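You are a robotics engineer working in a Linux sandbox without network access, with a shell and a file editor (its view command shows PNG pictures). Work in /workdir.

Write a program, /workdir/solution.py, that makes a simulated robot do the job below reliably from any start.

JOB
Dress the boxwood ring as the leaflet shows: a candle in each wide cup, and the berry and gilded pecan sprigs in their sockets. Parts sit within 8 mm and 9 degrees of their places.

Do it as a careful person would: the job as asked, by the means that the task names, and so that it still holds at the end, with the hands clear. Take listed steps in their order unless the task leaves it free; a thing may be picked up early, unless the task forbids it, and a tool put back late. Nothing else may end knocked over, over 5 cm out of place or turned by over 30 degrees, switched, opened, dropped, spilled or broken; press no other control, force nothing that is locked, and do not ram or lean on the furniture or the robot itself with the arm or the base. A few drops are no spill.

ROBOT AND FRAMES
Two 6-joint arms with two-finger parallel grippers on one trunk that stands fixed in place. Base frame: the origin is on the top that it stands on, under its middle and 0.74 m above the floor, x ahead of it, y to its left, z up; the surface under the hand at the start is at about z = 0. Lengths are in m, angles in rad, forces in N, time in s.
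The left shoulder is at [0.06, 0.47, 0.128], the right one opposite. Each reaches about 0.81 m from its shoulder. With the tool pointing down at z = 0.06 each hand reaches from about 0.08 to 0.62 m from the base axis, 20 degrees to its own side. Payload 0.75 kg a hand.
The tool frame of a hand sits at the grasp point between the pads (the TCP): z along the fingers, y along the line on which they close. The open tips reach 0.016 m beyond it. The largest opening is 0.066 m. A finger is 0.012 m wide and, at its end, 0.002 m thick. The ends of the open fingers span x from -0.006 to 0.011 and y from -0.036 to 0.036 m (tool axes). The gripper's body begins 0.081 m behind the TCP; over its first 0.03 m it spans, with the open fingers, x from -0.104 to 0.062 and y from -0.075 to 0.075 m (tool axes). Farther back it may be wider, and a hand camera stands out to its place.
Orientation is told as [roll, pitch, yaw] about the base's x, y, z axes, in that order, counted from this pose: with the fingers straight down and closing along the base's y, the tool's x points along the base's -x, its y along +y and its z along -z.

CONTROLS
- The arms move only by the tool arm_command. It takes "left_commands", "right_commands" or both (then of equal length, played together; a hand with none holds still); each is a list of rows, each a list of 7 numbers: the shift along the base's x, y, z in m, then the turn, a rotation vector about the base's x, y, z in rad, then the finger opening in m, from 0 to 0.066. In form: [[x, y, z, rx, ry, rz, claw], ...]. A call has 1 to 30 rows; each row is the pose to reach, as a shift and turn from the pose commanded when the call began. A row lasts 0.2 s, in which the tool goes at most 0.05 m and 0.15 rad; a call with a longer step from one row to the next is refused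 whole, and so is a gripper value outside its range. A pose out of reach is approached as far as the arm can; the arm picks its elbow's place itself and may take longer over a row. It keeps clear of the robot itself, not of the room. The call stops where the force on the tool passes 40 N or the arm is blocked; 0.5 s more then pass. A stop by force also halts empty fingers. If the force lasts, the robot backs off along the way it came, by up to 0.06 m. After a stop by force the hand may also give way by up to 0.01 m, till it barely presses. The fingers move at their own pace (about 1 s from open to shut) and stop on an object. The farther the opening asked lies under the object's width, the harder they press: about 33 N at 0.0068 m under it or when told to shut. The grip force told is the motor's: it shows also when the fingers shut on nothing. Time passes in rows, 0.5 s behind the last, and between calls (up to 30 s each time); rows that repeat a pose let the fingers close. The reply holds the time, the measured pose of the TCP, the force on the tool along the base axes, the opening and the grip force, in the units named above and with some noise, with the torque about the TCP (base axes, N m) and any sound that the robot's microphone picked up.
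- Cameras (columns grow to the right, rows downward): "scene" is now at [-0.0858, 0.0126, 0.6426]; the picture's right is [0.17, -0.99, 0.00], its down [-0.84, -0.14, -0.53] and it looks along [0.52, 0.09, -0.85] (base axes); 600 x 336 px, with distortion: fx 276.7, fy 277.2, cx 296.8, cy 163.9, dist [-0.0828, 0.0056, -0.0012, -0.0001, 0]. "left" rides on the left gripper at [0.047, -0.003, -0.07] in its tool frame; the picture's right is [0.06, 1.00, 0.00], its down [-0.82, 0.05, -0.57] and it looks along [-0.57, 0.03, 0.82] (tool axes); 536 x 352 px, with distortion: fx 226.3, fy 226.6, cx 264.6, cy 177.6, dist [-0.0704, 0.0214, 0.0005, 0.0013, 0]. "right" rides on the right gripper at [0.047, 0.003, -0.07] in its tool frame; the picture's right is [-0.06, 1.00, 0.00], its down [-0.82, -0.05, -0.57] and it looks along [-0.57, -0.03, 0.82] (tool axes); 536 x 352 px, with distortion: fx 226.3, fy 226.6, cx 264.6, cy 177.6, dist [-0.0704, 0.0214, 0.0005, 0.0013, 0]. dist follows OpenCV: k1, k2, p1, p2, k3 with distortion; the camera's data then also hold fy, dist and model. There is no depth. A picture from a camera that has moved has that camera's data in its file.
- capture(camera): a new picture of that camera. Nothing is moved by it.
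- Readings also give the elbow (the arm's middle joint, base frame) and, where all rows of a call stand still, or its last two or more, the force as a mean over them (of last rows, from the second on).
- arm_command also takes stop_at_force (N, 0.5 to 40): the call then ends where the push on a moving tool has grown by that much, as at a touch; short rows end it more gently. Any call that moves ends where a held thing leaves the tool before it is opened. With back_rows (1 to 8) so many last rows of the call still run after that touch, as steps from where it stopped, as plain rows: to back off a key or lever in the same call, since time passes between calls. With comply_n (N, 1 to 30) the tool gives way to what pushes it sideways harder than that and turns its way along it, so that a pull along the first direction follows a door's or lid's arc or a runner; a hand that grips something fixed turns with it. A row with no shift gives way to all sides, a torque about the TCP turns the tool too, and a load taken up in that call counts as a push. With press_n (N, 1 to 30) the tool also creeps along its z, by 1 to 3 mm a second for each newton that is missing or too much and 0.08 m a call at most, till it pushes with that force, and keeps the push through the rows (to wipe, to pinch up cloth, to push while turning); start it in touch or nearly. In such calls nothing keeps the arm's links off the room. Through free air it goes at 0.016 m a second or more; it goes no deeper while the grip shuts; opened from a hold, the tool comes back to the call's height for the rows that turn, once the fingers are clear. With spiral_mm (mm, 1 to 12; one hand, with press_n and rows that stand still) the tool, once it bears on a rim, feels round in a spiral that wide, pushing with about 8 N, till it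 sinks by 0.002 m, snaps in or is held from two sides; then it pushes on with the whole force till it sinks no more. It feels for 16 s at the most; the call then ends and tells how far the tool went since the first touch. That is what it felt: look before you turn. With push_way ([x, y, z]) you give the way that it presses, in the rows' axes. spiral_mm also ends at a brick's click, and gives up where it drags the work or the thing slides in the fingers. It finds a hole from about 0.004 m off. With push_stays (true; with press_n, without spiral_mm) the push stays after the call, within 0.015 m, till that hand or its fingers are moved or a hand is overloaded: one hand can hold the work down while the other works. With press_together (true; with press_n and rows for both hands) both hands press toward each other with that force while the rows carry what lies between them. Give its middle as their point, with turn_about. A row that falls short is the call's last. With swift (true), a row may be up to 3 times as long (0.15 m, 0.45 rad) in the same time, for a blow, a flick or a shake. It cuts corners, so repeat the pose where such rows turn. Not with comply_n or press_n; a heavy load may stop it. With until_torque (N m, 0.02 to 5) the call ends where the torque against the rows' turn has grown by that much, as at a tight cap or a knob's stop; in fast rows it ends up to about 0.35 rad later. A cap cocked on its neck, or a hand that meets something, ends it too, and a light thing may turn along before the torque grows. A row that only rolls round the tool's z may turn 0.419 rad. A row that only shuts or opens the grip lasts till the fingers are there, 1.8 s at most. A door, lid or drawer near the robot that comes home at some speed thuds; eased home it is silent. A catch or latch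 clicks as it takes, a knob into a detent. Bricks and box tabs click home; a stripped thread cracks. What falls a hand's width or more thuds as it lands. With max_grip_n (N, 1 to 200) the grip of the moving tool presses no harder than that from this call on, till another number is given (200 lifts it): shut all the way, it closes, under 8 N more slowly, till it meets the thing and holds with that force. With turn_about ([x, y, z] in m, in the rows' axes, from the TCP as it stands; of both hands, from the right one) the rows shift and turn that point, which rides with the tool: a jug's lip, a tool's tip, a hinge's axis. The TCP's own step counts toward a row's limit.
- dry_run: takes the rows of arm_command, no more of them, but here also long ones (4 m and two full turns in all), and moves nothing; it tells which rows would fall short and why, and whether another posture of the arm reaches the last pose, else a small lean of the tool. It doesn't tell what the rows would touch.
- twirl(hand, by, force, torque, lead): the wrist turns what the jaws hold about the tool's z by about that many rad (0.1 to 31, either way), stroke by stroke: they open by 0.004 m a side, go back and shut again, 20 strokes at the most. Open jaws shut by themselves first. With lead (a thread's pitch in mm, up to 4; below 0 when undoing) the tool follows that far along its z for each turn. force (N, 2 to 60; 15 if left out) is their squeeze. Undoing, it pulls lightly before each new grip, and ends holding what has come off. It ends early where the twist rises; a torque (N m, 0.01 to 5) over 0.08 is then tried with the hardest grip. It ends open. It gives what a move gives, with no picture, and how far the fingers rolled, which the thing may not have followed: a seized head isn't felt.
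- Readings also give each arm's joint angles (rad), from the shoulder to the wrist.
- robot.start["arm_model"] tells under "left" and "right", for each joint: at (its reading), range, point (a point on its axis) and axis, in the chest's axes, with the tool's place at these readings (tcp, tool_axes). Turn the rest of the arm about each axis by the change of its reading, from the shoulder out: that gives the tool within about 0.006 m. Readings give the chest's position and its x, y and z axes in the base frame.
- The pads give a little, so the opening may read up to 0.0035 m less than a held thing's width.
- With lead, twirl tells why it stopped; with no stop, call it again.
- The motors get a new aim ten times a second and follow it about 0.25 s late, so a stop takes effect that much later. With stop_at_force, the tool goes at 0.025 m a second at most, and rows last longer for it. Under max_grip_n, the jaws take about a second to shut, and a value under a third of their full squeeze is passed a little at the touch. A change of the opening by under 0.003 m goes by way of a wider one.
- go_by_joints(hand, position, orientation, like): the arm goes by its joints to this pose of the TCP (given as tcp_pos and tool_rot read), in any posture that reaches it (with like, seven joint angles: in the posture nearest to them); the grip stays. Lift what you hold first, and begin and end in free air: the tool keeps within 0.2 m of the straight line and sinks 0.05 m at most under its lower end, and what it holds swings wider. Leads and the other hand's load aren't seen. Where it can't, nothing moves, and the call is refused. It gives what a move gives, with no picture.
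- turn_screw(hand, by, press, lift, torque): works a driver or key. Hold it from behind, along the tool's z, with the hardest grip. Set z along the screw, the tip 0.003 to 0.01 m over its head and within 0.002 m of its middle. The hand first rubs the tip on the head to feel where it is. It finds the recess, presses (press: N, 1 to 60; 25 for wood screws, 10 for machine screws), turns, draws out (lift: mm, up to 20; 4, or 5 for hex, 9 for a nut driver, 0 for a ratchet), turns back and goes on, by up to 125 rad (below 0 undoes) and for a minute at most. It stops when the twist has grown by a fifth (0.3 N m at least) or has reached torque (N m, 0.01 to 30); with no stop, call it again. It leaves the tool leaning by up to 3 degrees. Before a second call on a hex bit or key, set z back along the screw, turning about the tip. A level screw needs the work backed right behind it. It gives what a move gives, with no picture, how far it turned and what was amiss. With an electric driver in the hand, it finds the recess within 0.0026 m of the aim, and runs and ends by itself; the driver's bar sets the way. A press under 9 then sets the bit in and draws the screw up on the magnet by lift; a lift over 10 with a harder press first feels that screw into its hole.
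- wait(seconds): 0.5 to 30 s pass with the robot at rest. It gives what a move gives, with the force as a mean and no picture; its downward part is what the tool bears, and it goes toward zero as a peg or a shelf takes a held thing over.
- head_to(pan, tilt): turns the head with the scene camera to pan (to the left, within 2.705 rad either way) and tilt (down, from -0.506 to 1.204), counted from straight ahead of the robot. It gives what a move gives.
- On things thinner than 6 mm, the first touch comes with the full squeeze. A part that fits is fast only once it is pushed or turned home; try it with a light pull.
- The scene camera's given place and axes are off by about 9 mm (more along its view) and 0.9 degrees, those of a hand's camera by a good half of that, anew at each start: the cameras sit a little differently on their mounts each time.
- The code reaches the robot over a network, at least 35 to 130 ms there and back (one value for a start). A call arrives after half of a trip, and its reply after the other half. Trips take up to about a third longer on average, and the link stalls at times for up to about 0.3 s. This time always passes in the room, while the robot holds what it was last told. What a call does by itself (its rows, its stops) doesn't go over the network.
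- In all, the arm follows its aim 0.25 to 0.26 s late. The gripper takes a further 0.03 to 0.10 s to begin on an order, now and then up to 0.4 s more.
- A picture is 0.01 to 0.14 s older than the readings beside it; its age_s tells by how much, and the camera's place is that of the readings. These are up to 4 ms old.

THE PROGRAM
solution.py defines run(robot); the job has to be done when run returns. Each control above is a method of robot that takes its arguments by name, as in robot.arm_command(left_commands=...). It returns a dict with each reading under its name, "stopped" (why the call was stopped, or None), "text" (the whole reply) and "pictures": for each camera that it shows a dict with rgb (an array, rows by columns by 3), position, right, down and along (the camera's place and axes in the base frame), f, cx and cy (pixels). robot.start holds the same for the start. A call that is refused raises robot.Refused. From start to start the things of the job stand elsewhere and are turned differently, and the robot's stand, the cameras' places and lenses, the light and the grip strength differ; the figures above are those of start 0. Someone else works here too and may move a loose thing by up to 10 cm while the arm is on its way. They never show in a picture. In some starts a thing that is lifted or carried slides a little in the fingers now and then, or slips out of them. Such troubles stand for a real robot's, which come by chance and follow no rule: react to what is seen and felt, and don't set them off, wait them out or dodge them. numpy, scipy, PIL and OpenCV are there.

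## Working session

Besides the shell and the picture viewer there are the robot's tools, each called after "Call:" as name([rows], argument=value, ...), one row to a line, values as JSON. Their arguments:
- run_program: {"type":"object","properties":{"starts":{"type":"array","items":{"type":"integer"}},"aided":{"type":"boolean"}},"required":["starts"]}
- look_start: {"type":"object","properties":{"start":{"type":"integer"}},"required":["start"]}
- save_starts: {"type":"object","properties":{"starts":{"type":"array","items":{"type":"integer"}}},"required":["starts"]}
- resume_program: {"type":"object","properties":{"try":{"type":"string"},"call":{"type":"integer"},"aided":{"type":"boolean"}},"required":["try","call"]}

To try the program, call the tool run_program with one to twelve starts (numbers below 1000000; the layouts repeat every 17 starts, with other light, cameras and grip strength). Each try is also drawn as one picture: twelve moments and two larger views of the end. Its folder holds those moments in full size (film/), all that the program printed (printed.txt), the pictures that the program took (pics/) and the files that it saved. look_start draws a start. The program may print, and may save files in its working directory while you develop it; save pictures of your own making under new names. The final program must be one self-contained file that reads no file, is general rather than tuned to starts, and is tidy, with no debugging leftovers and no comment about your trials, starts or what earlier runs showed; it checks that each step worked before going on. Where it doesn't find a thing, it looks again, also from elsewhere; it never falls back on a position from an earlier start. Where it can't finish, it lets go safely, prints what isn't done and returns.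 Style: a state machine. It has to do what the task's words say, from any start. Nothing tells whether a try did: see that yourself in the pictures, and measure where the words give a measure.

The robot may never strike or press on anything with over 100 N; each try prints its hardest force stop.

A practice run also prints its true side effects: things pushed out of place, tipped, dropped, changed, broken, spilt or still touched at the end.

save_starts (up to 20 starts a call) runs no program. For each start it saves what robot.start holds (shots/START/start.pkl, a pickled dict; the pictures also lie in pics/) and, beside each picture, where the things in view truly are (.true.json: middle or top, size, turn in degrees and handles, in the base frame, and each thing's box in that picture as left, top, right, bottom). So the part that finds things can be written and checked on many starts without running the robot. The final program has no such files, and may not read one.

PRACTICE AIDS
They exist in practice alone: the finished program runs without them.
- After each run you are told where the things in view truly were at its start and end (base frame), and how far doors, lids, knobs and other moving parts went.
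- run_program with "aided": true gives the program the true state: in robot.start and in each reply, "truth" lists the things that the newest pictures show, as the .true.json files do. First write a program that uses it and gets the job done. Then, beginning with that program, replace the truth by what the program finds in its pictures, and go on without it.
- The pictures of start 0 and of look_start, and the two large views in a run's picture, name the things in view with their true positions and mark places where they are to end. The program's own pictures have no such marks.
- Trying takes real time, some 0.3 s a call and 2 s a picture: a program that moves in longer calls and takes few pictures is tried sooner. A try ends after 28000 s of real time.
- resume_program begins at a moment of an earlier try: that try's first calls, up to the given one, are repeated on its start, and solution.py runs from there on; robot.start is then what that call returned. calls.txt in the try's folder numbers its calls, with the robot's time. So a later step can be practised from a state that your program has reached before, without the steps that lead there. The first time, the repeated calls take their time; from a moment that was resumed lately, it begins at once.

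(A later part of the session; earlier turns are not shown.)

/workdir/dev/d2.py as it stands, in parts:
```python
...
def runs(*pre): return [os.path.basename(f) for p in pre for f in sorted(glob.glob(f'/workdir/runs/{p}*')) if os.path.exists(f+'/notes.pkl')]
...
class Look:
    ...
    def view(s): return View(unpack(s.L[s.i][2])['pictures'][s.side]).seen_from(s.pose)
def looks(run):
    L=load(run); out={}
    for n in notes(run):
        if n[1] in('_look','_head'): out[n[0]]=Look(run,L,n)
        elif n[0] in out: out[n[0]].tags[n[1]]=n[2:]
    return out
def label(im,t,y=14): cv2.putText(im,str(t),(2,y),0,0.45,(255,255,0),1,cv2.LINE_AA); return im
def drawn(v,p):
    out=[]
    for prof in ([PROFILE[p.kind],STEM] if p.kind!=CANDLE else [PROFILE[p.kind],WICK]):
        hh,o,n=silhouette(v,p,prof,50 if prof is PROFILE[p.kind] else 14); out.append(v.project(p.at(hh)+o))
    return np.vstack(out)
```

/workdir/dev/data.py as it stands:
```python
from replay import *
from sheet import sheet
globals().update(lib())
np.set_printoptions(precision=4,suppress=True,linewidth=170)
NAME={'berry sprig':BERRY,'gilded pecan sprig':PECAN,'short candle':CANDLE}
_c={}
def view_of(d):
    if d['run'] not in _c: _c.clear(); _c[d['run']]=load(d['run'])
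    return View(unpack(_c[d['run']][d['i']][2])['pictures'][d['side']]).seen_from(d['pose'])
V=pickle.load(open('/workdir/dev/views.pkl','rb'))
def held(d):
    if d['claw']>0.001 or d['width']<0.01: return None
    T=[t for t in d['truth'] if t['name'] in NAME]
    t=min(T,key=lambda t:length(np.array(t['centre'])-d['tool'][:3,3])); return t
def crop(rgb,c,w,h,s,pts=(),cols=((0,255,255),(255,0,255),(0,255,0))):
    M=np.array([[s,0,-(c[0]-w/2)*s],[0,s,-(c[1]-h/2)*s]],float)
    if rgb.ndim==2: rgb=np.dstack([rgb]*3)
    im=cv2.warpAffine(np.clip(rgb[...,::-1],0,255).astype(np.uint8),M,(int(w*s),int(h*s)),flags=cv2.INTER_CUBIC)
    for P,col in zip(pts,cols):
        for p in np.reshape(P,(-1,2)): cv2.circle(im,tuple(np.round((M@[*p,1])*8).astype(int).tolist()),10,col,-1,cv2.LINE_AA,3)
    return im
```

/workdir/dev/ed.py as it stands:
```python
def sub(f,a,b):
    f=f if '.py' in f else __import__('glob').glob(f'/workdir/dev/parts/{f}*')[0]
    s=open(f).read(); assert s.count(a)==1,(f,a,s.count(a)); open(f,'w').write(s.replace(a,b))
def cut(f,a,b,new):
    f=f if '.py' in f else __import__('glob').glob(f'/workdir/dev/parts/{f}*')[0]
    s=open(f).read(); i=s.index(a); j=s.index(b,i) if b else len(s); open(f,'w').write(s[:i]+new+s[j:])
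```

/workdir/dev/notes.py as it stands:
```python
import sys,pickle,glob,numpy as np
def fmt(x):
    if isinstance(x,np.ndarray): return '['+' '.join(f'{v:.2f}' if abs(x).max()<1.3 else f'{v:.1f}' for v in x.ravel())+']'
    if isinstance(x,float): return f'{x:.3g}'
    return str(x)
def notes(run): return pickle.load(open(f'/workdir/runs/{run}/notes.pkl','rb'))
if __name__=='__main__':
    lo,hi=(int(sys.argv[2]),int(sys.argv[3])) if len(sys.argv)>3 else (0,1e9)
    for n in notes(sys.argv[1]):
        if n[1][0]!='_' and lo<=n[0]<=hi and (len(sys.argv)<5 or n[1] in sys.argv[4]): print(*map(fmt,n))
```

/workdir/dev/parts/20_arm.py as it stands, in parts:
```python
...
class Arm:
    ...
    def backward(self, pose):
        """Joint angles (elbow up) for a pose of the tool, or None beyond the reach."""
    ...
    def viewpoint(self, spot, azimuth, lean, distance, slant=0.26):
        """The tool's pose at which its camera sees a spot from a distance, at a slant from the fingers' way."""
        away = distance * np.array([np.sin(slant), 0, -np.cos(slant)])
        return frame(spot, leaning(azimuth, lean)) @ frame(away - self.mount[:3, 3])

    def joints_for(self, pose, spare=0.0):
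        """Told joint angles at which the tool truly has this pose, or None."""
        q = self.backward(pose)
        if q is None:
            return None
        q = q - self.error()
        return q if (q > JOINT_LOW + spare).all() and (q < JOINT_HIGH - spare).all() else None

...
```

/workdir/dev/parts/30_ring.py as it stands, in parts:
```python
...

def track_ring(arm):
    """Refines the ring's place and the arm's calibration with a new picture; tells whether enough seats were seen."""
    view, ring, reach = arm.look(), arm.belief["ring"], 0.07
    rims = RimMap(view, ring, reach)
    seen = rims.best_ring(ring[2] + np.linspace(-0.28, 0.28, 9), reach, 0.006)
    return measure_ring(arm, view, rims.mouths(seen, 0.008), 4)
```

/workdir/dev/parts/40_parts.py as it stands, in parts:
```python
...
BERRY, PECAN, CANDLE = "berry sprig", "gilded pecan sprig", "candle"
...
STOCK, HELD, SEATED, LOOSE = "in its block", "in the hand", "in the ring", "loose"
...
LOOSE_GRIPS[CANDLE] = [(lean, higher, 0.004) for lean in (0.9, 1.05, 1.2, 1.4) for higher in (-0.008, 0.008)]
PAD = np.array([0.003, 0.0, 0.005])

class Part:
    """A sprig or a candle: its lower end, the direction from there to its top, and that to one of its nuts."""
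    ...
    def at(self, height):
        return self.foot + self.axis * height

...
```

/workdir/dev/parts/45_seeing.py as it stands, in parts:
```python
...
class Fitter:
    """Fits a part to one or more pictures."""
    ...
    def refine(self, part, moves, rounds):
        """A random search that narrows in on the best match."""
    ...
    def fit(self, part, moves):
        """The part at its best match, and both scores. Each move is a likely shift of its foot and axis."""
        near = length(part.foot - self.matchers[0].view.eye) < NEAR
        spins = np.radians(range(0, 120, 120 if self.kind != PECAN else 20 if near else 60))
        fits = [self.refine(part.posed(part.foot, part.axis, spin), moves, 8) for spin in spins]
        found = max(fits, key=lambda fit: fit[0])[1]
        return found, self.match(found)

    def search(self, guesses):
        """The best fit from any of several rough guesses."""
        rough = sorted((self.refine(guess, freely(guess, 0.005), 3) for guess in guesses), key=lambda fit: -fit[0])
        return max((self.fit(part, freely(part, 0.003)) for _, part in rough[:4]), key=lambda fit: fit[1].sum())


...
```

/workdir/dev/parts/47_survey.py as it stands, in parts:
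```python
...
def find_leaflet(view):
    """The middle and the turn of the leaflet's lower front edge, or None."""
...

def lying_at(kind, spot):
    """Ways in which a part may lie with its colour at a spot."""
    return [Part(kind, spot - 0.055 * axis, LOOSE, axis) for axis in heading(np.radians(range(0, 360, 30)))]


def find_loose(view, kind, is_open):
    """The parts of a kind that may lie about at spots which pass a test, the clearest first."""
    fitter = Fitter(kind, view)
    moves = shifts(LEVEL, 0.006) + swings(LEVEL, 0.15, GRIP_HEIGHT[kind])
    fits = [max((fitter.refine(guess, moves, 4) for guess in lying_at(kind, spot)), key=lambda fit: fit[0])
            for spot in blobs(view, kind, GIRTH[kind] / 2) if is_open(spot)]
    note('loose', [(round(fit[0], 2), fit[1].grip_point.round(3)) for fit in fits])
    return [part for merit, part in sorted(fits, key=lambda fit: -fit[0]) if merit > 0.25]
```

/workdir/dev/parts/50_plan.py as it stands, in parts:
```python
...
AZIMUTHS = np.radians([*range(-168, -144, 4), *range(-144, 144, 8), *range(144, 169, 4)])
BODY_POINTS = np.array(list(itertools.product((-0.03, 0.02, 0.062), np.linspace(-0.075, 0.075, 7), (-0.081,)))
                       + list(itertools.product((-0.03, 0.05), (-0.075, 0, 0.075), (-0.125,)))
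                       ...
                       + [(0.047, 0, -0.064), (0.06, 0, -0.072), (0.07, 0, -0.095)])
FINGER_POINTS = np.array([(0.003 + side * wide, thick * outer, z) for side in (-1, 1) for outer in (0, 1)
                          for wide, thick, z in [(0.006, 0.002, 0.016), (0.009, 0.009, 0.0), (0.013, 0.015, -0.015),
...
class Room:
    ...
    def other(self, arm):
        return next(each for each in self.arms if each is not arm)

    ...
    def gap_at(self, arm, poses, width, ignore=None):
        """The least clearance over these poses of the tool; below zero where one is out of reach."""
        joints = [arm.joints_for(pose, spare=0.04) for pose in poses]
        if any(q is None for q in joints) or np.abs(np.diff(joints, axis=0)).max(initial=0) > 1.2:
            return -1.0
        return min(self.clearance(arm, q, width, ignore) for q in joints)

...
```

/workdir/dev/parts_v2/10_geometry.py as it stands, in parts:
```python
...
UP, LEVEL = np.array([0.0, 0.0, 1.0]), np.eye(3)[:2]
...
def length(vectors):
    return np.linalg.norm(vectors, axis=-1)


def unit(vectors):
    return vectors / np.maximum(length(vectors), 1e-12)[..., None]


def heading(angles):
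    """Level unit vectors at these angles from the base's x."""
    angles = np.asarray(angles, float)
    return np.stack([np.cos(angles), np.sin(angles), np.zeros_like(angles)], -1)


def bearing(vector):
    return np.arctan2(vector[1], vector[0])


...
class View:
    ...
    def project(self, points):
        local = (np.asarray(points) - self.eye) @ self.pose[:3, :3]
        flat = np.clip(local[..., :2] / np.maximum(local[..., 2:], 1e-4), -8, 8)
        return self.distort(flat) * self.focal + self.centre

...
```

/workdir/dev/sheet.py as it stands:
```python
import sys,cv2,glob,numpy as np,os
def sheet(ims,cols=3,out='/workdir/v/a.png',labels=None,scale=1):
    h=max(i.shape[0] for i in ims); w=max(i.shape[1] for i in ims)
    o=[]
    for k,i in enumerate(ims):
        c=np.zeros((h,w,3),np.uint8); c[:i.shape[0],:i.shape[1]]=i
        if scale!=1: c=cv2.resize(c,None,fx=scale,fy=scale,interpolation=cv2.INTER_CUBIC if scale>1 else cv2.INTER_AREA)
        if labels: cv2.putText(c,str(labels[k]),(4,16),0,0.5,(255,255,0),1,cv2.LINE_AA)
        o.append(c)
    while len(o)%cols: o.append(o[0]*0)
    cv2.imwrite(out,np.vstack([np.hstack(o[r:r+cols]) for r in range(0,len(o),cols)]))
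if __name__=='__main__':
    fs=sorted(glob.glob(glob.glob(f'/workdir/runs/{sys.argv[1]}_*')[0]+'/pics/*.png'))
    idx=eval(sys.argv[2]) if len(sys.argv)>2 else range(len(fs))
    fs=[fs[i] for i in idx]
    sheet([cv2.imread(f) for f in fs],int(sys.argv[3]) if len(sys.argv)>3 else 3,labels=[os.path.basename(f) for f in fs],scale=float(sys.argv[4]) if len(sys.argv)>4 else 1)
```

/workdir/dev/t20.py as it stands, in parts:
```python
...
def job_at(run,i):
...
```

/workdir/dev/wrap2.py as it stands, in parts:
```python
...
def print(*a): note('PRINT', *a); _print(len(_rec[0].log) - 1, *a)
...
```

```bash
cd /workdir/dev; python notes.py 023_start0 80 300 | grep -v stock; cat t13.py; cat d2.py
```

```text
83 plan right 4 53.5 0.52 57 [46.1 77.3]
85 part [-7.4 1.0 -0.7] [0.88 0.88] [254.5 -259.8 7.3]
85 plan right 4 53.5 0.52 57 [47.3 77.3]
87 part [-1.8 0.7 0.5] [0.88 0.88] [252.6 -259.1 7.8]
89 part [1.19 0.23 0.07] [0.88 0.88] [253.8 -258.8 7.8]
91 part [-0.34 -0.24 -0.76] [0.84 0.84] [253.5 -259.1 7.1]
98 hold [1.3 0.9 -1.7] [-0.55 -0.07] [0.59 0.77] [0.66 0.82]
98 myhold [31.2 -0.1 54.4] 0.519
98 lookouts 13
101 FAULT drop [0.26 -0.22 0.12]
101 PRINT carry_over: dropped for a test
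109 loose [(np.float64(0.47), array([ 0.179, -0.257,  0.021]))]
115 locate [191.3 -296.3 46.2] [-0.39 0.90 -0.20] [0.59 0.34]
116 plan right 4 40.5 0.9 57 [113.3 93.3]
119 part [0.82 0.04 0.58] [0.80 0.53] [192.1 -296.3 46.8]
122 part [-0.22 -0.74 0.01] [0.79 0.54] [191.9 -297.0 46.8]
124 part [-0.00 -0.10 -0.43] [0.70 0.52] [191.9 -297.1 46.4]
127 hold [-1.6 -0.4 0.6] [-20.2 52.3] [0.08 0.53] [0.68 0.54]
127 myhold [47.5 1.2 40.0] 0.908
127 lookouts 10
129 hold [0.1 7.7 1.7] [-1.1 3.3] [0.24 0.47] [0.39 0.58]
129 mouth [0.9 -3.3 0.0] 0.538186
132 hold [-0.1 8.8 2.2] [-0.3 -3.3] [0.30 0.45] [0.50 0.56]
132 mouth [-0.8 -2.2 0.0] 0.38609222
139 hold [-0.1 4.2 0.6] [-0.1 -2.1] [0.31 0.55] [0.41 0.59]
141 ins 0.011 [1.9 0.8 2.2] [1.2 -0.6 3.1] (0, 0)
142 ins 0.005 [2.0 -0.3 -0.1] [0.2 -2.7 2.2] (0, 0)
143 ins -0.001 [3.0 -0.1 0.3] [0.5 0.7 4.9] (0, 0)
146 ver 4 [0.00 0.00 0.00] [0.00 0.00]
146 PRINT verify: the berry sprig does not stand in its seat
153 loose [(np.float64(0.62), array([0.022, 0.171, 0.021]))]
157 locate [-21.9 150.2 16.6] [0.92 0.38 0.07] [0.67 0.73]
158 plan left 4 39.8 0.76 57 [22.5 -59.1]
161 part [-2.4 -0.7 0.2] [0.83 0.85] [-24.4 149.5 16.7]
163 part [-0.37 -0.65 -0.04] [0.83 0.80] [-24.7 148.8 16.7]
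165 part [0.03 -0.31 -0.04] [0.86 0.76] [-24.7 148.5 16.6]
173 hold [1.15 0.75 1.01] [52.9 21.9] [0.62 0.71] [0.85 0.83]
173 myhold [41.4 0.1 45.1] 0.774
173 lookouts 8
175 hold [-0.12 -0.19 0.51] [0.40 0.09] [0.42 0.72] [0.50 0.78]
175 mouth [-0.50 0.90 0.00] 0.62042075
178 hold [0.17 -0.41 0.22] [0.40 -0.33] [0.46 0.73] [0.49 0.79]
178 mouth [-0.80 0.60 0.00] 0.6433949
185 hold [0.21 -0.48 0.11] [0.74 -0.53] [0.43 0.74] [0.44 0.79]
188 ins 0.011 [-0.74 -0.08 0.16] [0.3 -0.6 2.1] (0, 0)
189 ins 0.005 [-0.55 -0.74 -0.25] [-0.1 -0.5 2.6] (0, 0)
190 ins -0.001 [-0.06 -1.03 0.96] [-0.2 0.3 3.9] (0, 0)
193 ver 4 [0.68 -1.03 -0.03] [0.88 0.88]
197 plan right 7 53.5 0.52 57 [15.4 62.9]
199 part [-13.1 5.1 -0.6] [0.89 0.89] [317.5 -390.7 7.4]
199 plan right 7 53.5 0.52 57 [17.1 62.9]
201 part [-0.22 0.36 0.11] [0.89 0.89] [317.3 -390.3 7.5]
203 part [0.59 -0.21 -0.31] [0.89 0.89] [317.9 -390.5 7.2]
207 part [-0.24 0.13 0.49] [0.84 0.84] [317.6 -390.4 7.7]
211 hold [1.06 0.21 -0.29] [-0.08 0.09] [0.55 0.79] [0.66 0.79]
211 myhold [31.2 0.1 54.3] 0.52
211 lookouts 13
213 hold [0.74 0.92 -0.20] [-0.82 -0.25] [0.51 0.83] [0.57 0.83]
213 mouth [-1.2 -1.9 0.0] 0.78602666
216 hold [0.51 0.86 -0.58] [-0.03 -0.02] [0.54 0.76] [0.63 0.76]
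216 mouth [-0.8 -1.5 0.0] 0.7648684
220 hold [0.65 1.25 -0.46] [0.01 -0.90] [0.28 0.74] [0.45 0.74]
221 ins 0.011 [-1.0 -0.8 -1.6] [2.5 -0.8 2.0] (0, 0)
222 ins 0.005 [-1.1 -0.4 -1.7] [-0.9 1.3 1.3] (0, 0)
223 ins -0.001 [-0.73 -0.91 1.12] [-3.7 -5.4 4.1] (0, 0)
226 ver 7 [-0.4 2.2 0.2] [0.89 0.89]
231 plan right 2 51.1 0.52 57 [22.7 -3.2]
233 part [-6.7 -0.1 -1.3] [1.10 1.10] [354.0 -291.6 6.7]
233 plan right 2 51.1 0.52 57 [23.3 -3.2]
235 part [-0.78 -0.33 0.37] [1.11 1.11] [353.2 -291.9 7.1]
237 part [-0.71 0.18 0.46] [1.08 1.08] [352.5 -291.8 7.5]
240 part [-0.43 -0.14 0.15] [1.01 1.01] [352.1 -291.9 7.7]
245 hold [0.22 0.63 -0.28] [0.36 -0.66] [0.51 1.02] [0.65 1.01]
245 myhold [31.1 0.4 54.7] 0.518
245 lookouts 7
247 hold [0.55 0.59 -0.27] [0.20 -0.74] [0.34 0.97] [0.60 0.94]
247 mouth [-0.50 0.90 0.00] 0.8211658
250 hold [-0.07 -0.00 0.09] [0.13 0.37] [0.53 0.93] [0.53 0.98]
250 mouth [-0.10 0.60 0.00] 0.76466376
253 hold [-0.45 -0.04 0.48] [-0.34 0.58] [0.43 0.93] [0.44 0.97]
254 ins 0.011 [-1.6 1.4 1.0] [2.6 16.5 0.9] (0, 0)
255 ins 0.005 [-0.7 0.9 3.4] [2.3 14.8 1.2] (0, 0)
256 ins -0.001 [-0.6 0.7 2.5] [-2.0 -1.1 6.2] (0, 0)
259 ver 2 [-0.6 0.0 1.9] [0.98 0.98]
264 plan right 8 47.9 0.52 57 [18.5 18.6]
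266 part [-9.3 0.4 -1.0] [1.06 1.06] [385.0 -357.8 7.0]
266 plan right 8 47.9 0.52 57 [19.1 18.6]
268 part [-0.58 -0.85 0.64] [1.07 1.07] [384.4 -358.7 7.6]
270 part [0.30 0.29 0.37] [1.02 1.02] [384.7 -358.4 8.0]
272 part [-0.86 0.05 -0.10] [1.00 1.00] [383.9 -358.4 7.9]
274 FAULT turn -0.456 0.00448
274 truehold [6.3 0.8 65.9] 0.0617
277 hold [2.8 1.7 -2.5] [23.4 7.9] [-0.07 0.57] [0.14 0.81]
281 gauge [41.4 23.0 19.4] [-39.5 -22.1] [0.40 0.90] 1
281 myhold [-19.4 2.5 60.9] -0.393
281 lookouts 7
283 hold [5.0 2.9 -0.2] [-4.4 -2.3] [0.06 0.83] [0.30 0.86]
283 mouth [-1.20 0.90 0.00] 0.87464416
286 hold [4.8 3.0 0.3] [-3.8 -3.1] [0.05 0.89] [0.28 0.89]
286 mouth [11.1 8.3 0.0] 0.11314886
292 hold [4.6 3.2 0.6] [-3.7 -2.7] [0.05 0.90] [0.31 0.93]
293 ins 0.011 [0.03 -0.28 -0.55] [0.4 0.6 1.3] (0, 0)
294 ins 0.005 [-1.6 0.2 -0.8] [0.8 1.1 1.5] (0, 0)
295 ins -0.001 [0.96 -1.01 -0.25] [0.8 1.1 1.9] (0, 0)
298 ver 8 [7.0 -4.7 -0.5] [0.27 0.27]
298 PRINT verify: the gilded pecan sprig does not stand in its seat
from d2 import *
ims=[]
for r,lo,hi in eval(sys.argv[1]):
    K=looks(r)
    for i in [i for i in K if lo<=i<=hi]:
        l=K[i]; v=l.view
        if l.side=='scene': ims.append(label(crop(v.rgb,(300,190),180,260,1.4),i)); continue
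        p=l.hold.carried(l.tool) if l.holding else l.part
        m=seats_of(l.ring)[l.seat]+heading(np.linspace(0,6.28,16))*RIM_OUTER[l.seat]
        ims.append(label(crop(v.rgb,(265,130),180,260,1.4,[drawn(v,p)[::2],v.project(m)]),f'{r[9:]} {i}'))
sheet(ims,6)
from data import *
from notes import notes,fmt
import os,time,sys
def runs(*pre): return [os.path.basename(f) for p in pre for f in sorted(glob.glob(f'/workdir/runs/{p}*')) if os.path.exists(f+'/notes.pkl')]
mk=lambda p:p and Part(*p)
class Look:
    def __init__(s,run,L,n):
        s.run,s.L,s.i=run,L,n[0]
        if n[1]=='_head': s.side,s.pose='scene',n[2]
        else:
            s.side,s.pose,s.tool,h,p,s.seat,s.holding,s.ring,P,s.err=n[2:]; s.hold,s.part,s.parts=mk(h),mk(p),[mk(p) for p in P]
        s.truth=L[s.i][2].get('truth'); s.tags={}
    @property
    def view(s): return View(unpack(s.L[s.i][2])['pictures'][s.side]).seen_from(s.pose)
def looks(run):
    L=load(run); out={}
    for n in notes(run):
        if n[1] in('_look','_head'): out[n[0]]=Look(run,L,n)
        elif n[0] in out: out[n[0]].tags[n[1]]=n[2:]
    return out
def label(im,t,y=14): cv2.putText(im,str(t),(2,y),0,0.45,(255,255,0),1,cv2.LINE_AA); return im
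def drawn(v,p):
    out=[]
    for prof in ([PROFILE[p.kind],STEM] if p.kind!=CANDLE else [PROFILE[p.kind],WICK]):
        hh,o,n=silhouette(v,p,prof,50 if prof is PROFILE[p.kind] else 14); out.append(v.project(p.at(hh)+o))
    return np.vstack(out)
```

```bash
cd /workdir/dev; python t13.py "[('023_start0',110,146),('023_start0',272,298)]"
```

```text
(no output)
```

View /workdir/v/a.png

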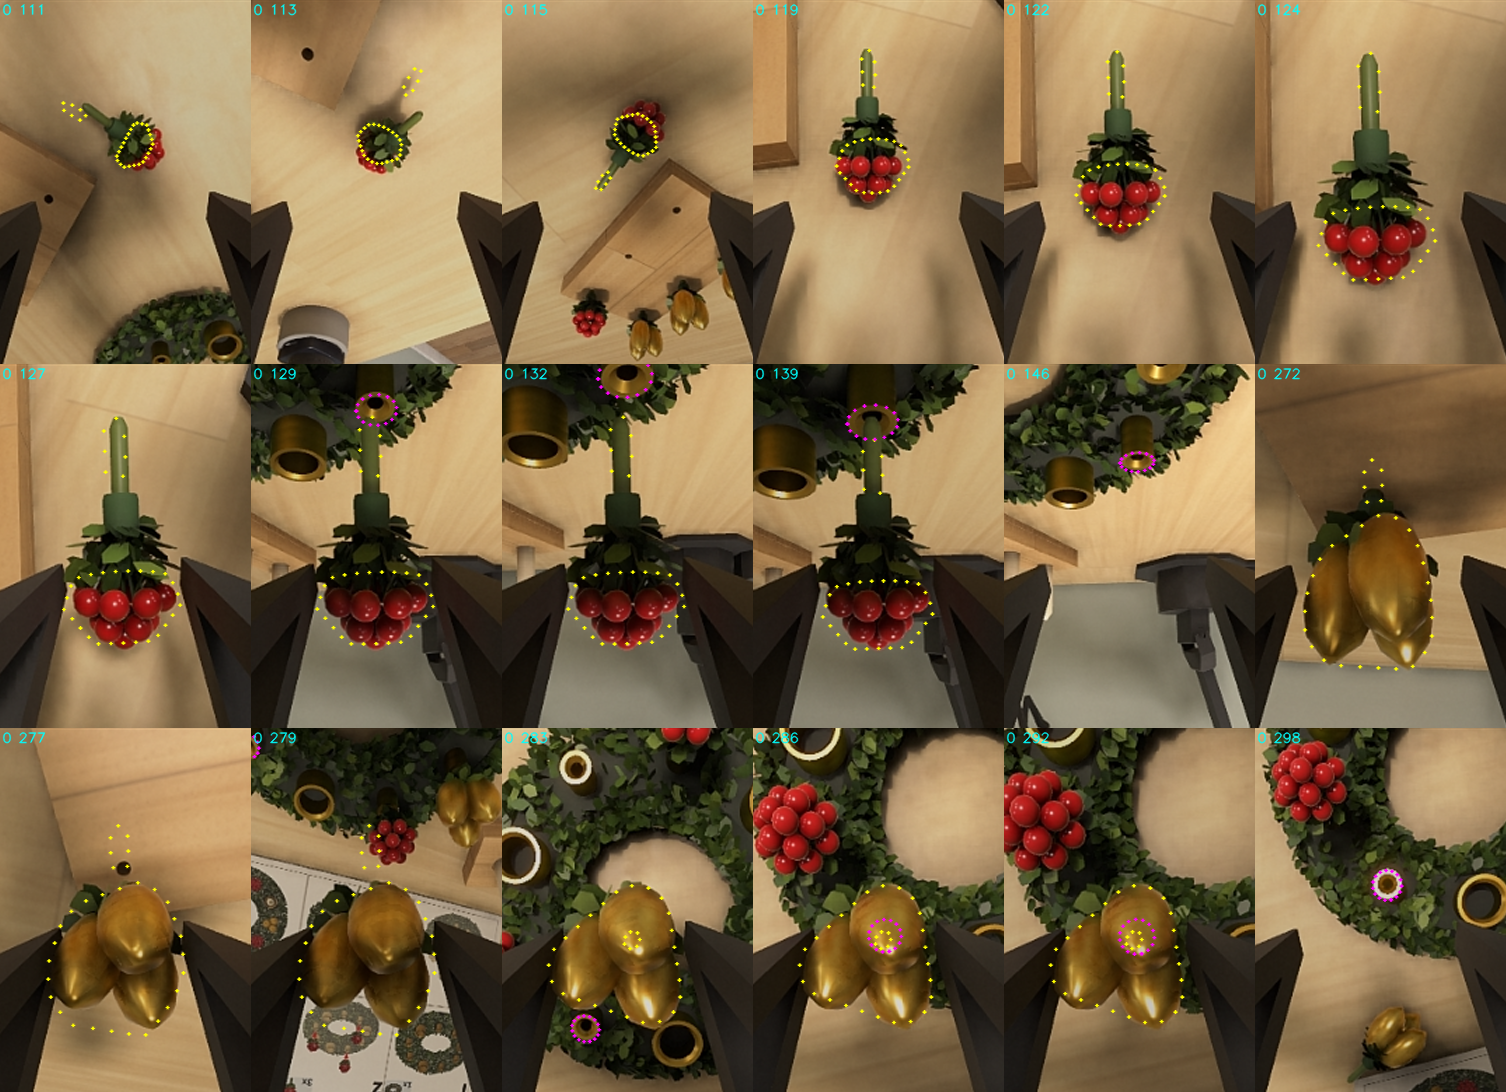

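```bash
cd /workdir/dev; cat t20.py | head -40; cat > t30.py <<'E'
from d2 import *
for r in runs(*sys.argv[1:]):
    K=looks(r); last=None
    for i,l in K.items():
        if 'locate' in l.tags and l.truth:
            f,a,s=l.tags['locate'][:3]; c=f/1e3+a*(0.047 if l.part.kind==CANDLE else 0.038)
            T=[t for t in l.truth if NAME.get(t['name'])==l.part.kind]
            if not T: print(r,i,'none',s); continue
            t=min(T,key=lambda t:length(t['centre']-c))
            key=tuple(np.round(t['centre'],2))
            if key==last: continue
            last=key
            print(r,i,l.part.kind[0],fmt(np.array(t['centre'])*1e3),t['tilt'],t['yaw'],t.get('size'),'fit',fmt(c*1e3),round(np.degrees(np.arccos(a[2]))),fmt(s))
E
python t30.py 023
```

```text
from d2 import *
import re
class Fake:
    Refused=Exception
    def __init__(s,L): s.start=unpack(L[0][2])
def job_at(run,i):
    L=load(run); j=Job(Fake(L)); K=looks(run); l=K[max(k for k in K if k<=i and K[k].side!='scene')]
    last=[x[2] for x in L[:i+1] if isinstance(x[2],dict) and 'left_tcp_pos' in x[2]][-1]
    for a in j.arms: a.read(last); a.aim=a.told; a.claw=a.width
    j.arm=[a for a in j.arms if a.side==l.side][0]
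    j.belief.mean[j.belief.slots[l.side+' zeros']]=l.err
    j.belief.assume('ring',l.ring,[1e-3]*3); j.room.parts=l.parts; j.room.block_spots=[p.foot for p in l.parts if p.place==STOCK]
    j.room.leaflet=find_leaflet([k for k in K.values() if k.side=='scene'][1].view)
    j.seat,j.hold,j.holding=l.seat,l.hold,l.holding
    j.part=min(l.parts,key=lambda p:length(p.foot-l.part.foot)) if not l.holding else l.part
    return j,L
if __name__=='__main__':
  for run,i,lo,hi in (('018_start1026',380,342,378),('018_start1030',454,430,452)):
    j,L=job_at(run,i); a=j.arm; print(run,j.part.foot,np.degrees(a.error()))
    out=bearing(j.part.foot-a.shoulder)
    for lean,h in GRIPS[CANDLE]+[(0.52,0.008),(0.64,0.008),(0.3,0),(0.42,0.008)]:
        hold=hold_of(CANDLE,lean,h); s=[]
        for c in AZIMUTHS:
            pose=tool_for(hold,j.part,out+c)
            g=j.room.gap_at(a,[behind(pose,STAND_OFF),behind(pose,STAND_OFF/2),behind(pose,0.02),pose,above(pose,LIFT)],0.035,j.part)
            if g>-0.004: s.append(f'{np.degrees(out+c):.0f}:{g*1e3:.0f}')
        print(lean,h,*s)
    for k in range(lo,hi+1):
        n,kw,r=L[k]
        if n=='dry_run':
            m=re.search(r"\(row (\d+):.*?short by ([\d.]+) m",r['text']); print(k,m and m.groups(),end='; ')
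    print()
023_start0 115 b [188.0 -264.0 29.0] 119 -40.0 [0.042, 0.042, 0.076] fit [176.6 -262.1 38.8] 101 [0.59 0.34]
023_start0 157 b [16.0 163.0 19.0] 87 -55.0 [0.042, 0.042, 0.076] fit [13.1 164.7 19.3] 86 [0.67 0.73]
023_start0 310 g [432.0 -98.0 19.0] 87 -147.0 [0.042, 0.042, 0.076] fit [426.2 -101.1 18.4] 87 [0.43 0.82]
023_start1 119 b [252.0 -10.0 29.0] 119 -17.0 [0.042, 0.042, 0.076] fit [253.6 -9.8 35.2] 110 [0.70 0.34]
023_start2 107 b [159.0 -71.0 29.0] 119 -148.0 [0.042, 0.042, 0.076] fit [162.4 -68.8 26.6] 107 [0.38 0.54]
023_start2 154 b [84.0 228.0 19.0] 87 27.0 [0.042, 0.042, 0.076] fit [86.1 228.7 15.7] 87 [0.71 0.88]
023_start2 236 b [323.0 -178.0 19.0] 87 28.0 [0.042, 0.042, 0.076] fit [329.0 -174.4 17.4] 86 [0.51 0.74]
```

```bash
cd /workdir/dev; python notes.py 023_start0 300 372 | grep -v stock; ls /workdir/runs/023_start0/film; sed -n '312,335p' /workdir/runs/023_start0/calls.txt | cut -c1-150; cat > t31.py <<'E'
from d2 import *
K=looks('023_start0')
sheet([label(K[i].view.rgb.astype(np.uint8).copy(),i) for i in K if 303<=i<=357][:12],3)
E
python t31.py
```

```text
304 loose [(np.float64(0.55), array([ 0.419, -0.081,  0.021])), (np.float64(0.34), array([ 0.355, -0.   ,  0.021])), (np.float64(0.32), array([0.227, 0.086, 0.021])), (np.float64(0.39), array([ 0.212, -0.071,  0.021]))]
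310 locate [446.3 -133.2 16.3] [-0.53 0.85 0.06] [0.43 0.82]
312 plan right 5 28.6 0.9 57 [122.0 60.4]
314 part [0.77 -0.65 0.64] [0.77 0.99] [447.1 -133.9 16.9]
321 part [-0.76 0.24 0.60] [0.80 0.98] [446.4 -133.6 17.5]
328 part [-0.65 -0.08 -0.92] [0.69 0.94] [445.7 -133.7 16.6]
334 PRINT approach: the fingers do not get round the gilded pecan sprig
341 loose [(np.float64(0.56), array([ 0.42 , -0.081,  0.021])), (np.float64(0.32), array([ 0.354, -0.005,  0.021])), (np.float64(0.29), array([0.23 , 0.083, 0.021])), (np.float64(0.38), array([ 0.212, -0.077,  0.021]))]
347 locate [445.9 -133.4 16.6] [-0.52 0.85 0.06] [0.48 0.84]
347 plan right 5 28.2 0.9 57 [121.6 60.4]
349 part [1.5 -0.7 0.4] [0.77 0.99] [447.4 -134.1 16.9]
356 part [-1.26 0.59 0.43] [0.77 0.98] [446.1 -133.5 17.4]
357 PRINT approach: the right arm stopped: stopped in row 6 (right hand): the force on the tool passed its limit at 40 N (the readings are from after the stop); the commanded pose is now the measured one
364 loose [(np.float64(0.56), array([ 0.42 , -0.081,  0.021])), (np.float64(0.34), array([ 0.356, -0.009,  0.021])), (np.float64(0.31), array([0.234, 0.078, 0.021])), (np.float64(0.36), array([ 0.211, -0.071,  0.021]))]
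370 locate [445.9 -133.8 17.1] [-0.51 0.86 0.02] [0.44 0.81]
370 PRINT locate: there is no free way to take a gilded pecan sprig
00_0s.png
01_44s.png
02_101s.png
03_168s.png
04_265s.png
05_376s.png
06_547s.png
07_678s.png
08_792s.png
09_936s.png
10_1151s.png
11_1316s.png
312 494.9 s arm_command
313 501.4 s arm_command
314 501.5 s capture
315 504.6 s arm_command
316 505.6 s arm_command
317 506.6 s arm_command
318 507.5 s arm_command
319 508.5 s arm_command
320 509.5 s arm_command
321 509.8 s capture
322 513.5 s arm_command
323 515.2 s arm_command
324 517.0 s arm_command
325 518.8 s arm_command
326 520.6 s arm_command
327 522.4 s arm_command
328 522.4 s capture
329 525.8 s arm_command
330 527.6 s arm_command
331 529.3 s arm_command
332 531.1 s arm_command
333 532.9 s arm_command
334 534.7 s arm_command
335 537.4 s arm_command
```

View /workdir/v/a.png

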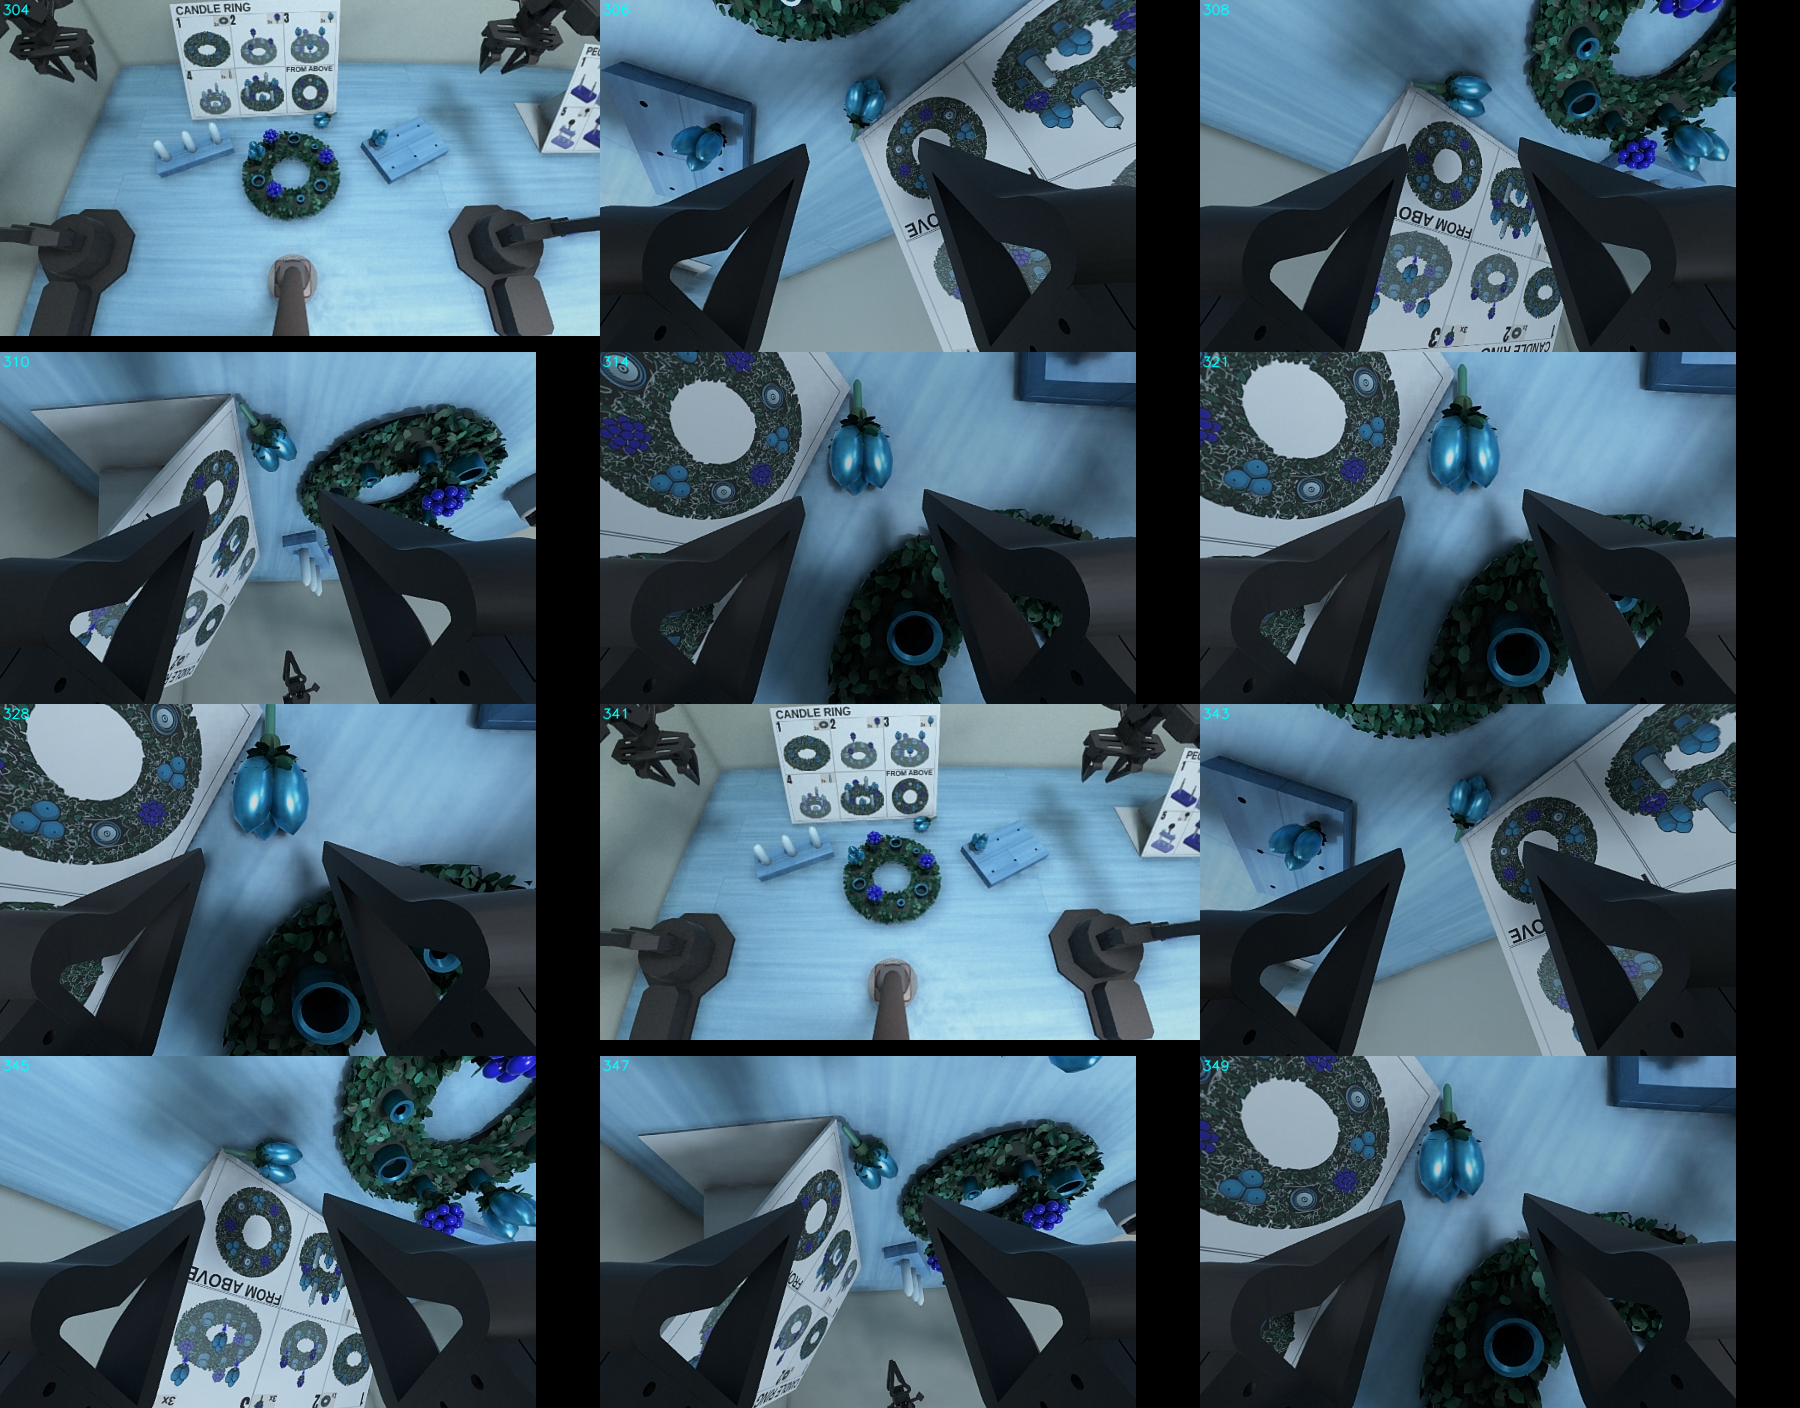

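```bash
cd /workdir/dev; cat > t31.py <<'E'
from t20 import *
K=looks('023_start0')
for i,l in K.items():
    if l.side=='scene' and i<400:
        f=find_leaflet(l.view); print(i,f is not None and (f[:2,3].round(3),round(np.degrees(bearing(f[:,0])))),end=' ')
print()
print([t for t in K[304].truth if 'leaflet' in t['name']])
j,L=job_at('023_start0',328); a=j.arm
for i in range(313,334):
    r=L[i][2]
    if 'right_tcp_pos' in r: print(i,np.round(r['right_tcp_pos'],3),r['right_ft_force'],np.round(r['right_joint angles'],2), 'reach' in r['text'])
j,L=job_at('023_start0',279); v=j.room.other(j.arm)
shown = Part(j.hold.kind, [*j.belief["ring"][:2], 0.17], HELD)
for az in (0.3,0.7,1.4,1.8):
    p=v.viewpoint(shown.at(0.04), az * v.sign, 0.55, 0.29, 0.6); q=v.joints_for(p); print(az,p[:3,3].round(2),v.backward(p).round(2), j.room.gap_at(v,[p],0.066))
E
python t31.py
```

```text
2 (array([0.45, 0.1 ]), 3) 10 (array([0.45, 0.1 ]), 3) 40 (array([0.45, 0.1 ]), 3) 42 (array([0.455, 0.08 ]), 3) 82 (array([0.455, 0.08 ]), 3) 109 (array([0.455, 0.08 ]), 3) 153 (array([0.455, 0.08 ]), 3) 197 (array([0.455, 0.08 ]), 3) 230 (array([0.455, 0.08 ]), 3) 263 (array([0.455, 0.08 ]), 3) 304 (array([0.455, 0.08 ]), 3) 341 (array([0.455, 0.08 ]), 3) 364 (array([0.455, 0.08 ]), 3) 377 (array([0.455, 0.08 ]), 3) 390 (array([0.455, 0.08 ]), 3) 
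[{'name': 'candle ring leaflet', 'centre': [0.546, 0.084, 0.133], 'size': [0.42, 0.193, 0.265], 'yaw': -88.0, 'tilt': 0, 'foot_top_z': [0.0, 0.265]}]
313 [ 0.391 -0.031  0.08 ] [-4.8, -11.4, -0.5] [ 1.12  1.02  0.    0.52 -0.59  1.83 -1.13] False
315 [ 0.394 -0.035  0.071] [2.6, 14.6, 8.0] [ 1.11  0.92  0.    0.75 -0.57  1.66 -1.06] False
316 [ 0.394 -0.033  0.069] [-6.9, -1.8, 13.4] [ 1.11  0.93  0.    0.73 -0.57  1.68 -1.08] False
317 [ 0.394 -0.032  0.067] [-2.3, 9.6, 15.0] [ 1.12  0.92  0.    0.74 -0.57  1.66 -1.07] False
318 [ 0.393 -0.033  0.066] [-7.1, -1.9, 14.1] [ 1.12  0.93  0.    0.73 -0.57  1.68 -1.07] False
319 [ 0.394 -0.032  0.066] [0.6, 13.1, 16.7] [ 1.12  0.93  0.    0.73 -0.57  1.67 -1.07] False
320 [ 0.393 -0.033  0.066] [-6.0, 1.3, 14.8] [ 1.12  0.94  0.    0.73 -0.57  1.68 -1.07] False
322 [ 0.393 -0.029  0.056] [-6.6, 11.1, 28.3] [ 1.12  0.89  0.    0.84 -0.56  1.56 -1.03] False
323 [ 0.393 -0.03   0.056] [-10.0, 3.3, 28.3] [ 1.12  0.89  0.    0.84 -0.56  1.56 -1.03] False
324 [ 0.392 -0.03   0.056] [-5.4, 11.1, 29.2] [ 1.12  0.88  0.    0.85 -0.56  1.55 -1.03] False
325 [ 0.392 -0.032  0.056] [-10.5, 1.7, 27.9] [ 1.12  0.88  0.    0.86 -0.56  1.56 -1.03] False
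326 [ 0.393 -0.031  0.056] [-10.6, 3.2, 28.9] [ 1.12  0.88  0.    0.85 -0.57  1.56 -1.03] False
327 [ 0.393 -0.031  0.057] [-10.8, 1.4, 29.2] [ 1.12  0.89  0.    0.84 -0.57  1.57 -1.04] False
329 [ 0.393 -0.031  0.056] [-11.1, 1.7, 30.3] [ 1.12  0.89  0.    0.84 -0.57  1.57 -1.04] False
330 [ 0.393 -0.031  0.056] [-5.1, 14.0, 33.2] [ 1.12  0.89  0.    0.85 -0.57  1.56 -1.04] False
331 [ 0.393 -0.031  0.056] [-8.4, 9.3, 34.1] [ 1.12  0.88  0.    0.85 -0.57  1.56 -1.04] False
332 [ 0.392 -0.032  0.056] [-10.6, 4.3, 31.4] [ 1.12  0.88  0.    0.86 -0.57  1.56 -1.03] False
333 [ 0.392 -0.033  0.057] [-10.1, 1.3, 30.4] [ 1.12  0.88  0.    0.86 -0.57  1.56 -1.03] False
0.3 [0.07 0.06 0.29] [ 1.79  0.11  1.32 -0.55  1.66  1.43] -0.0625751517503973
0.7 [0.11 0.12 0.29] [ 1.68 -0.26  1.73 -0.46  1.36  1.  ] -0.020131658092502516
1.4 [0.22 0.19 0.29] [ 0.89 -0.42  1.86  0.27  1.21 -0.54] -0.03053685645244341
1.8 [0.3  0.18 0.29] [ 0.61 -0.13  1.6   0.51  1.46 -1.19] 0.03548114773881517
```

```bash
cd /workdir/dev; cp -r parts parts_v3; cat > e5.py <<'E'
from ed import *
cut('50','BODY_POINTS =','FINGER_POINTS =','''BODY_POINTS = np.array([*itertools.product((-0.03, -0.005, 0.02, 0.062), np.linspace(-0.075, 0.075, 7), (-0.081,)),
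                        *itertools.product((-0.03, 0.05), (-0.075, 0, 0.075), (-0.125,)),
                        *itertools.product((-0.055, -0.08), (-0.03, 0, 0.03), (-0.081,)),
                        *itertools.product((-0.106,), (-0.03, 0, 0.03), (-0.081, -0.11, -0.14)),
                        (0.047, 0, -0.064), (0.06, 0, -0.072), (0.07, 0, -0.095)])
''')
sub('40','PAD = np.array','RESTING_SLOPES = {BERRY: (0.05, -0.51), PECAN: (0.05, -0.51), CANDLE: (0.0,)}\nPAD = np.array')
cut('47','\ndef lying_at','def find_loose','''def lying_at(kind, spot, slopes):
    """Ways in which a part may lie with its colour at a spot."""
    axes = [np.cos(slope) * way + np.sin(slope) * UP for slope in slopes for way in heading(np.arange(12) * np.pi / 6)]
    return [Part(kind, spot - 0.055 * axis, LOOSE, axis) for axis in axes]


''')
sub('47','''    fits = [max((fitter.refine(guess, moves, 4) for guess in lying_at(kind, spot)), key=lambda fit: fit[0])
            for spot''','''    fits = [max((fitter.refine(guess, moves, 4) for guess in lying_at(kind, spot, RESTING_SLOPES[kind])),
                key=lambda fit: fit[0]) for spot''')
sub('30','\n\n\n\ndef track_ring','\n\n\ndef track_ring')
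E
python e5.py; cat data.py | head -30; cat > t32.py <<'E'
from d2 import *
ims=[]
for r in runs(*sys.argv[1:]):
    K=looks(r); last=None; I=list(K)
    for n,(i,l) in enumerate(K.items()):
        if 'locate' in l.tags and l.truth:
            V=[]
            while K[I[n]].side!='scene': V.append(K[I[n]].view); n-=1
            k=l.part.kind; spot=l.part.at(0.055); nearer=unit(K[I[n]].pose[:3,3]-spot)
            T=[t for t in l.truth if NAME.get(t['name'])==k]
            if not T: continue
            t=min(T,key=lambda t:length(t['centre']-spot)); key=tuple(np.round(t['centre'],2))
            if key==last: continue
            last=key; t0=time.time()
            f,s=Fitter(k,*V).search([g for sh in (0,0.02,0.04) for g in lying_at(k,spot+sh*nearer,RESTING_SLOPES[k])])
            print(r,i,k[0],fmt(np.array(t['centre'])*1e3),t['tilt'],'fit',fmt(f.at(0.047 if k==CANDLE else 0.038)*1e3),round(np.degrees(np.arccos(f.axis[2]))),fmt(s),round(time.time()-t0))
            for v in V: ims.append(label(crop(v.rgb,v.project(f.at(0.04)),100,100,2.5,[drawn(v,f)[::2]]),i))
sheet(ims,6)
E
python t32.py 023
```

```text
from replay import *
from sheet import sheet
globals().update(lib())
np.set_printoptions(precision=4,suppress=True,linewidth=170)
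NAME={'berry sprig':BERRY,'gilded pecan sprig':PECAN,'short candle':CANDLE}
_c={}
def view_of(d):
    if d['run'] not in _c: _c.clear(); _c[d['run']]=load(d['run'])
    return View(unpack(_c[d['run']][d['i']][2])['pictures'][d['side']]).seen_from(d['pose'])
V=pickle.load(open('/workdir/dev/views.pkl','rb'))
def held(d):
    if d['claw']>0.001 or d['width']<0.01: return None
    T=[t for t in d['truth'] if t['name'] in NAME]
    t=min(T,key=lambda t:length(np.array(t['centre'])-d['tool'][:3,3])); return t
def crop(rgb,c,w,h,s,pts=(),cols=((0,255,255),(255,0,255),(0,255,0))):
    M=np.array([[s,0,-(c[0]-w/2)*s],[0,s,-(c[1]-h/2)*s]],float)
    if rgb.ndim==2: rgb=np.dstack([rgb]*3)
    im=cv2.warpAffine(np.clip(rgb[...,::-1],0,255).astype(np.uint8),M,(int(w*s),int(h*s)),flags=cv2.INTER_CUBIC)
    for P,col in zip(pts,cols):
        for p in np.reshape(P,(-1,2)): cv2.circle(im,tuple(np.round((M@[*p,1])*8).astype(int).tolist()),10,col,-1,cv2.LINE_AA,3)
    return im
023_start0 115 b [188.0 -264.0 29.0] 119 fit [179.0 -264.8 30.4] 117 [0.60 0.44] 11
023_start0 157 b [16.0 163.0 19.0] 87 fit [13.0 164.6 18.4] 87 [0.67 0.72] 7
023_start0 310 g [432.0 -98.0 19.0] 87 fit [426.1 -101.1 18.6] 87 [0.44 0.82] 42
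023_start1 119 b [252.0 -10.0 29.0] 119 fit [255.1 -12.3 29.9] 119 [0.71 0.44] 11
023_start2 107 b [159.0 -71.0 29.0] 119 fit [163.9 -70.7 28.0] 120 [0.55 0.53] 10
023_start2 154 b [84.0 228.0 19.0] 87 fit [86.0 228.8 15.5] 88 [0.71 0.88] 10
023_start2 236 b [323.0 -178.0 19.0] 87 fit [329.0 -174.3 17.5] 86 [0.51 0.74] 12
```

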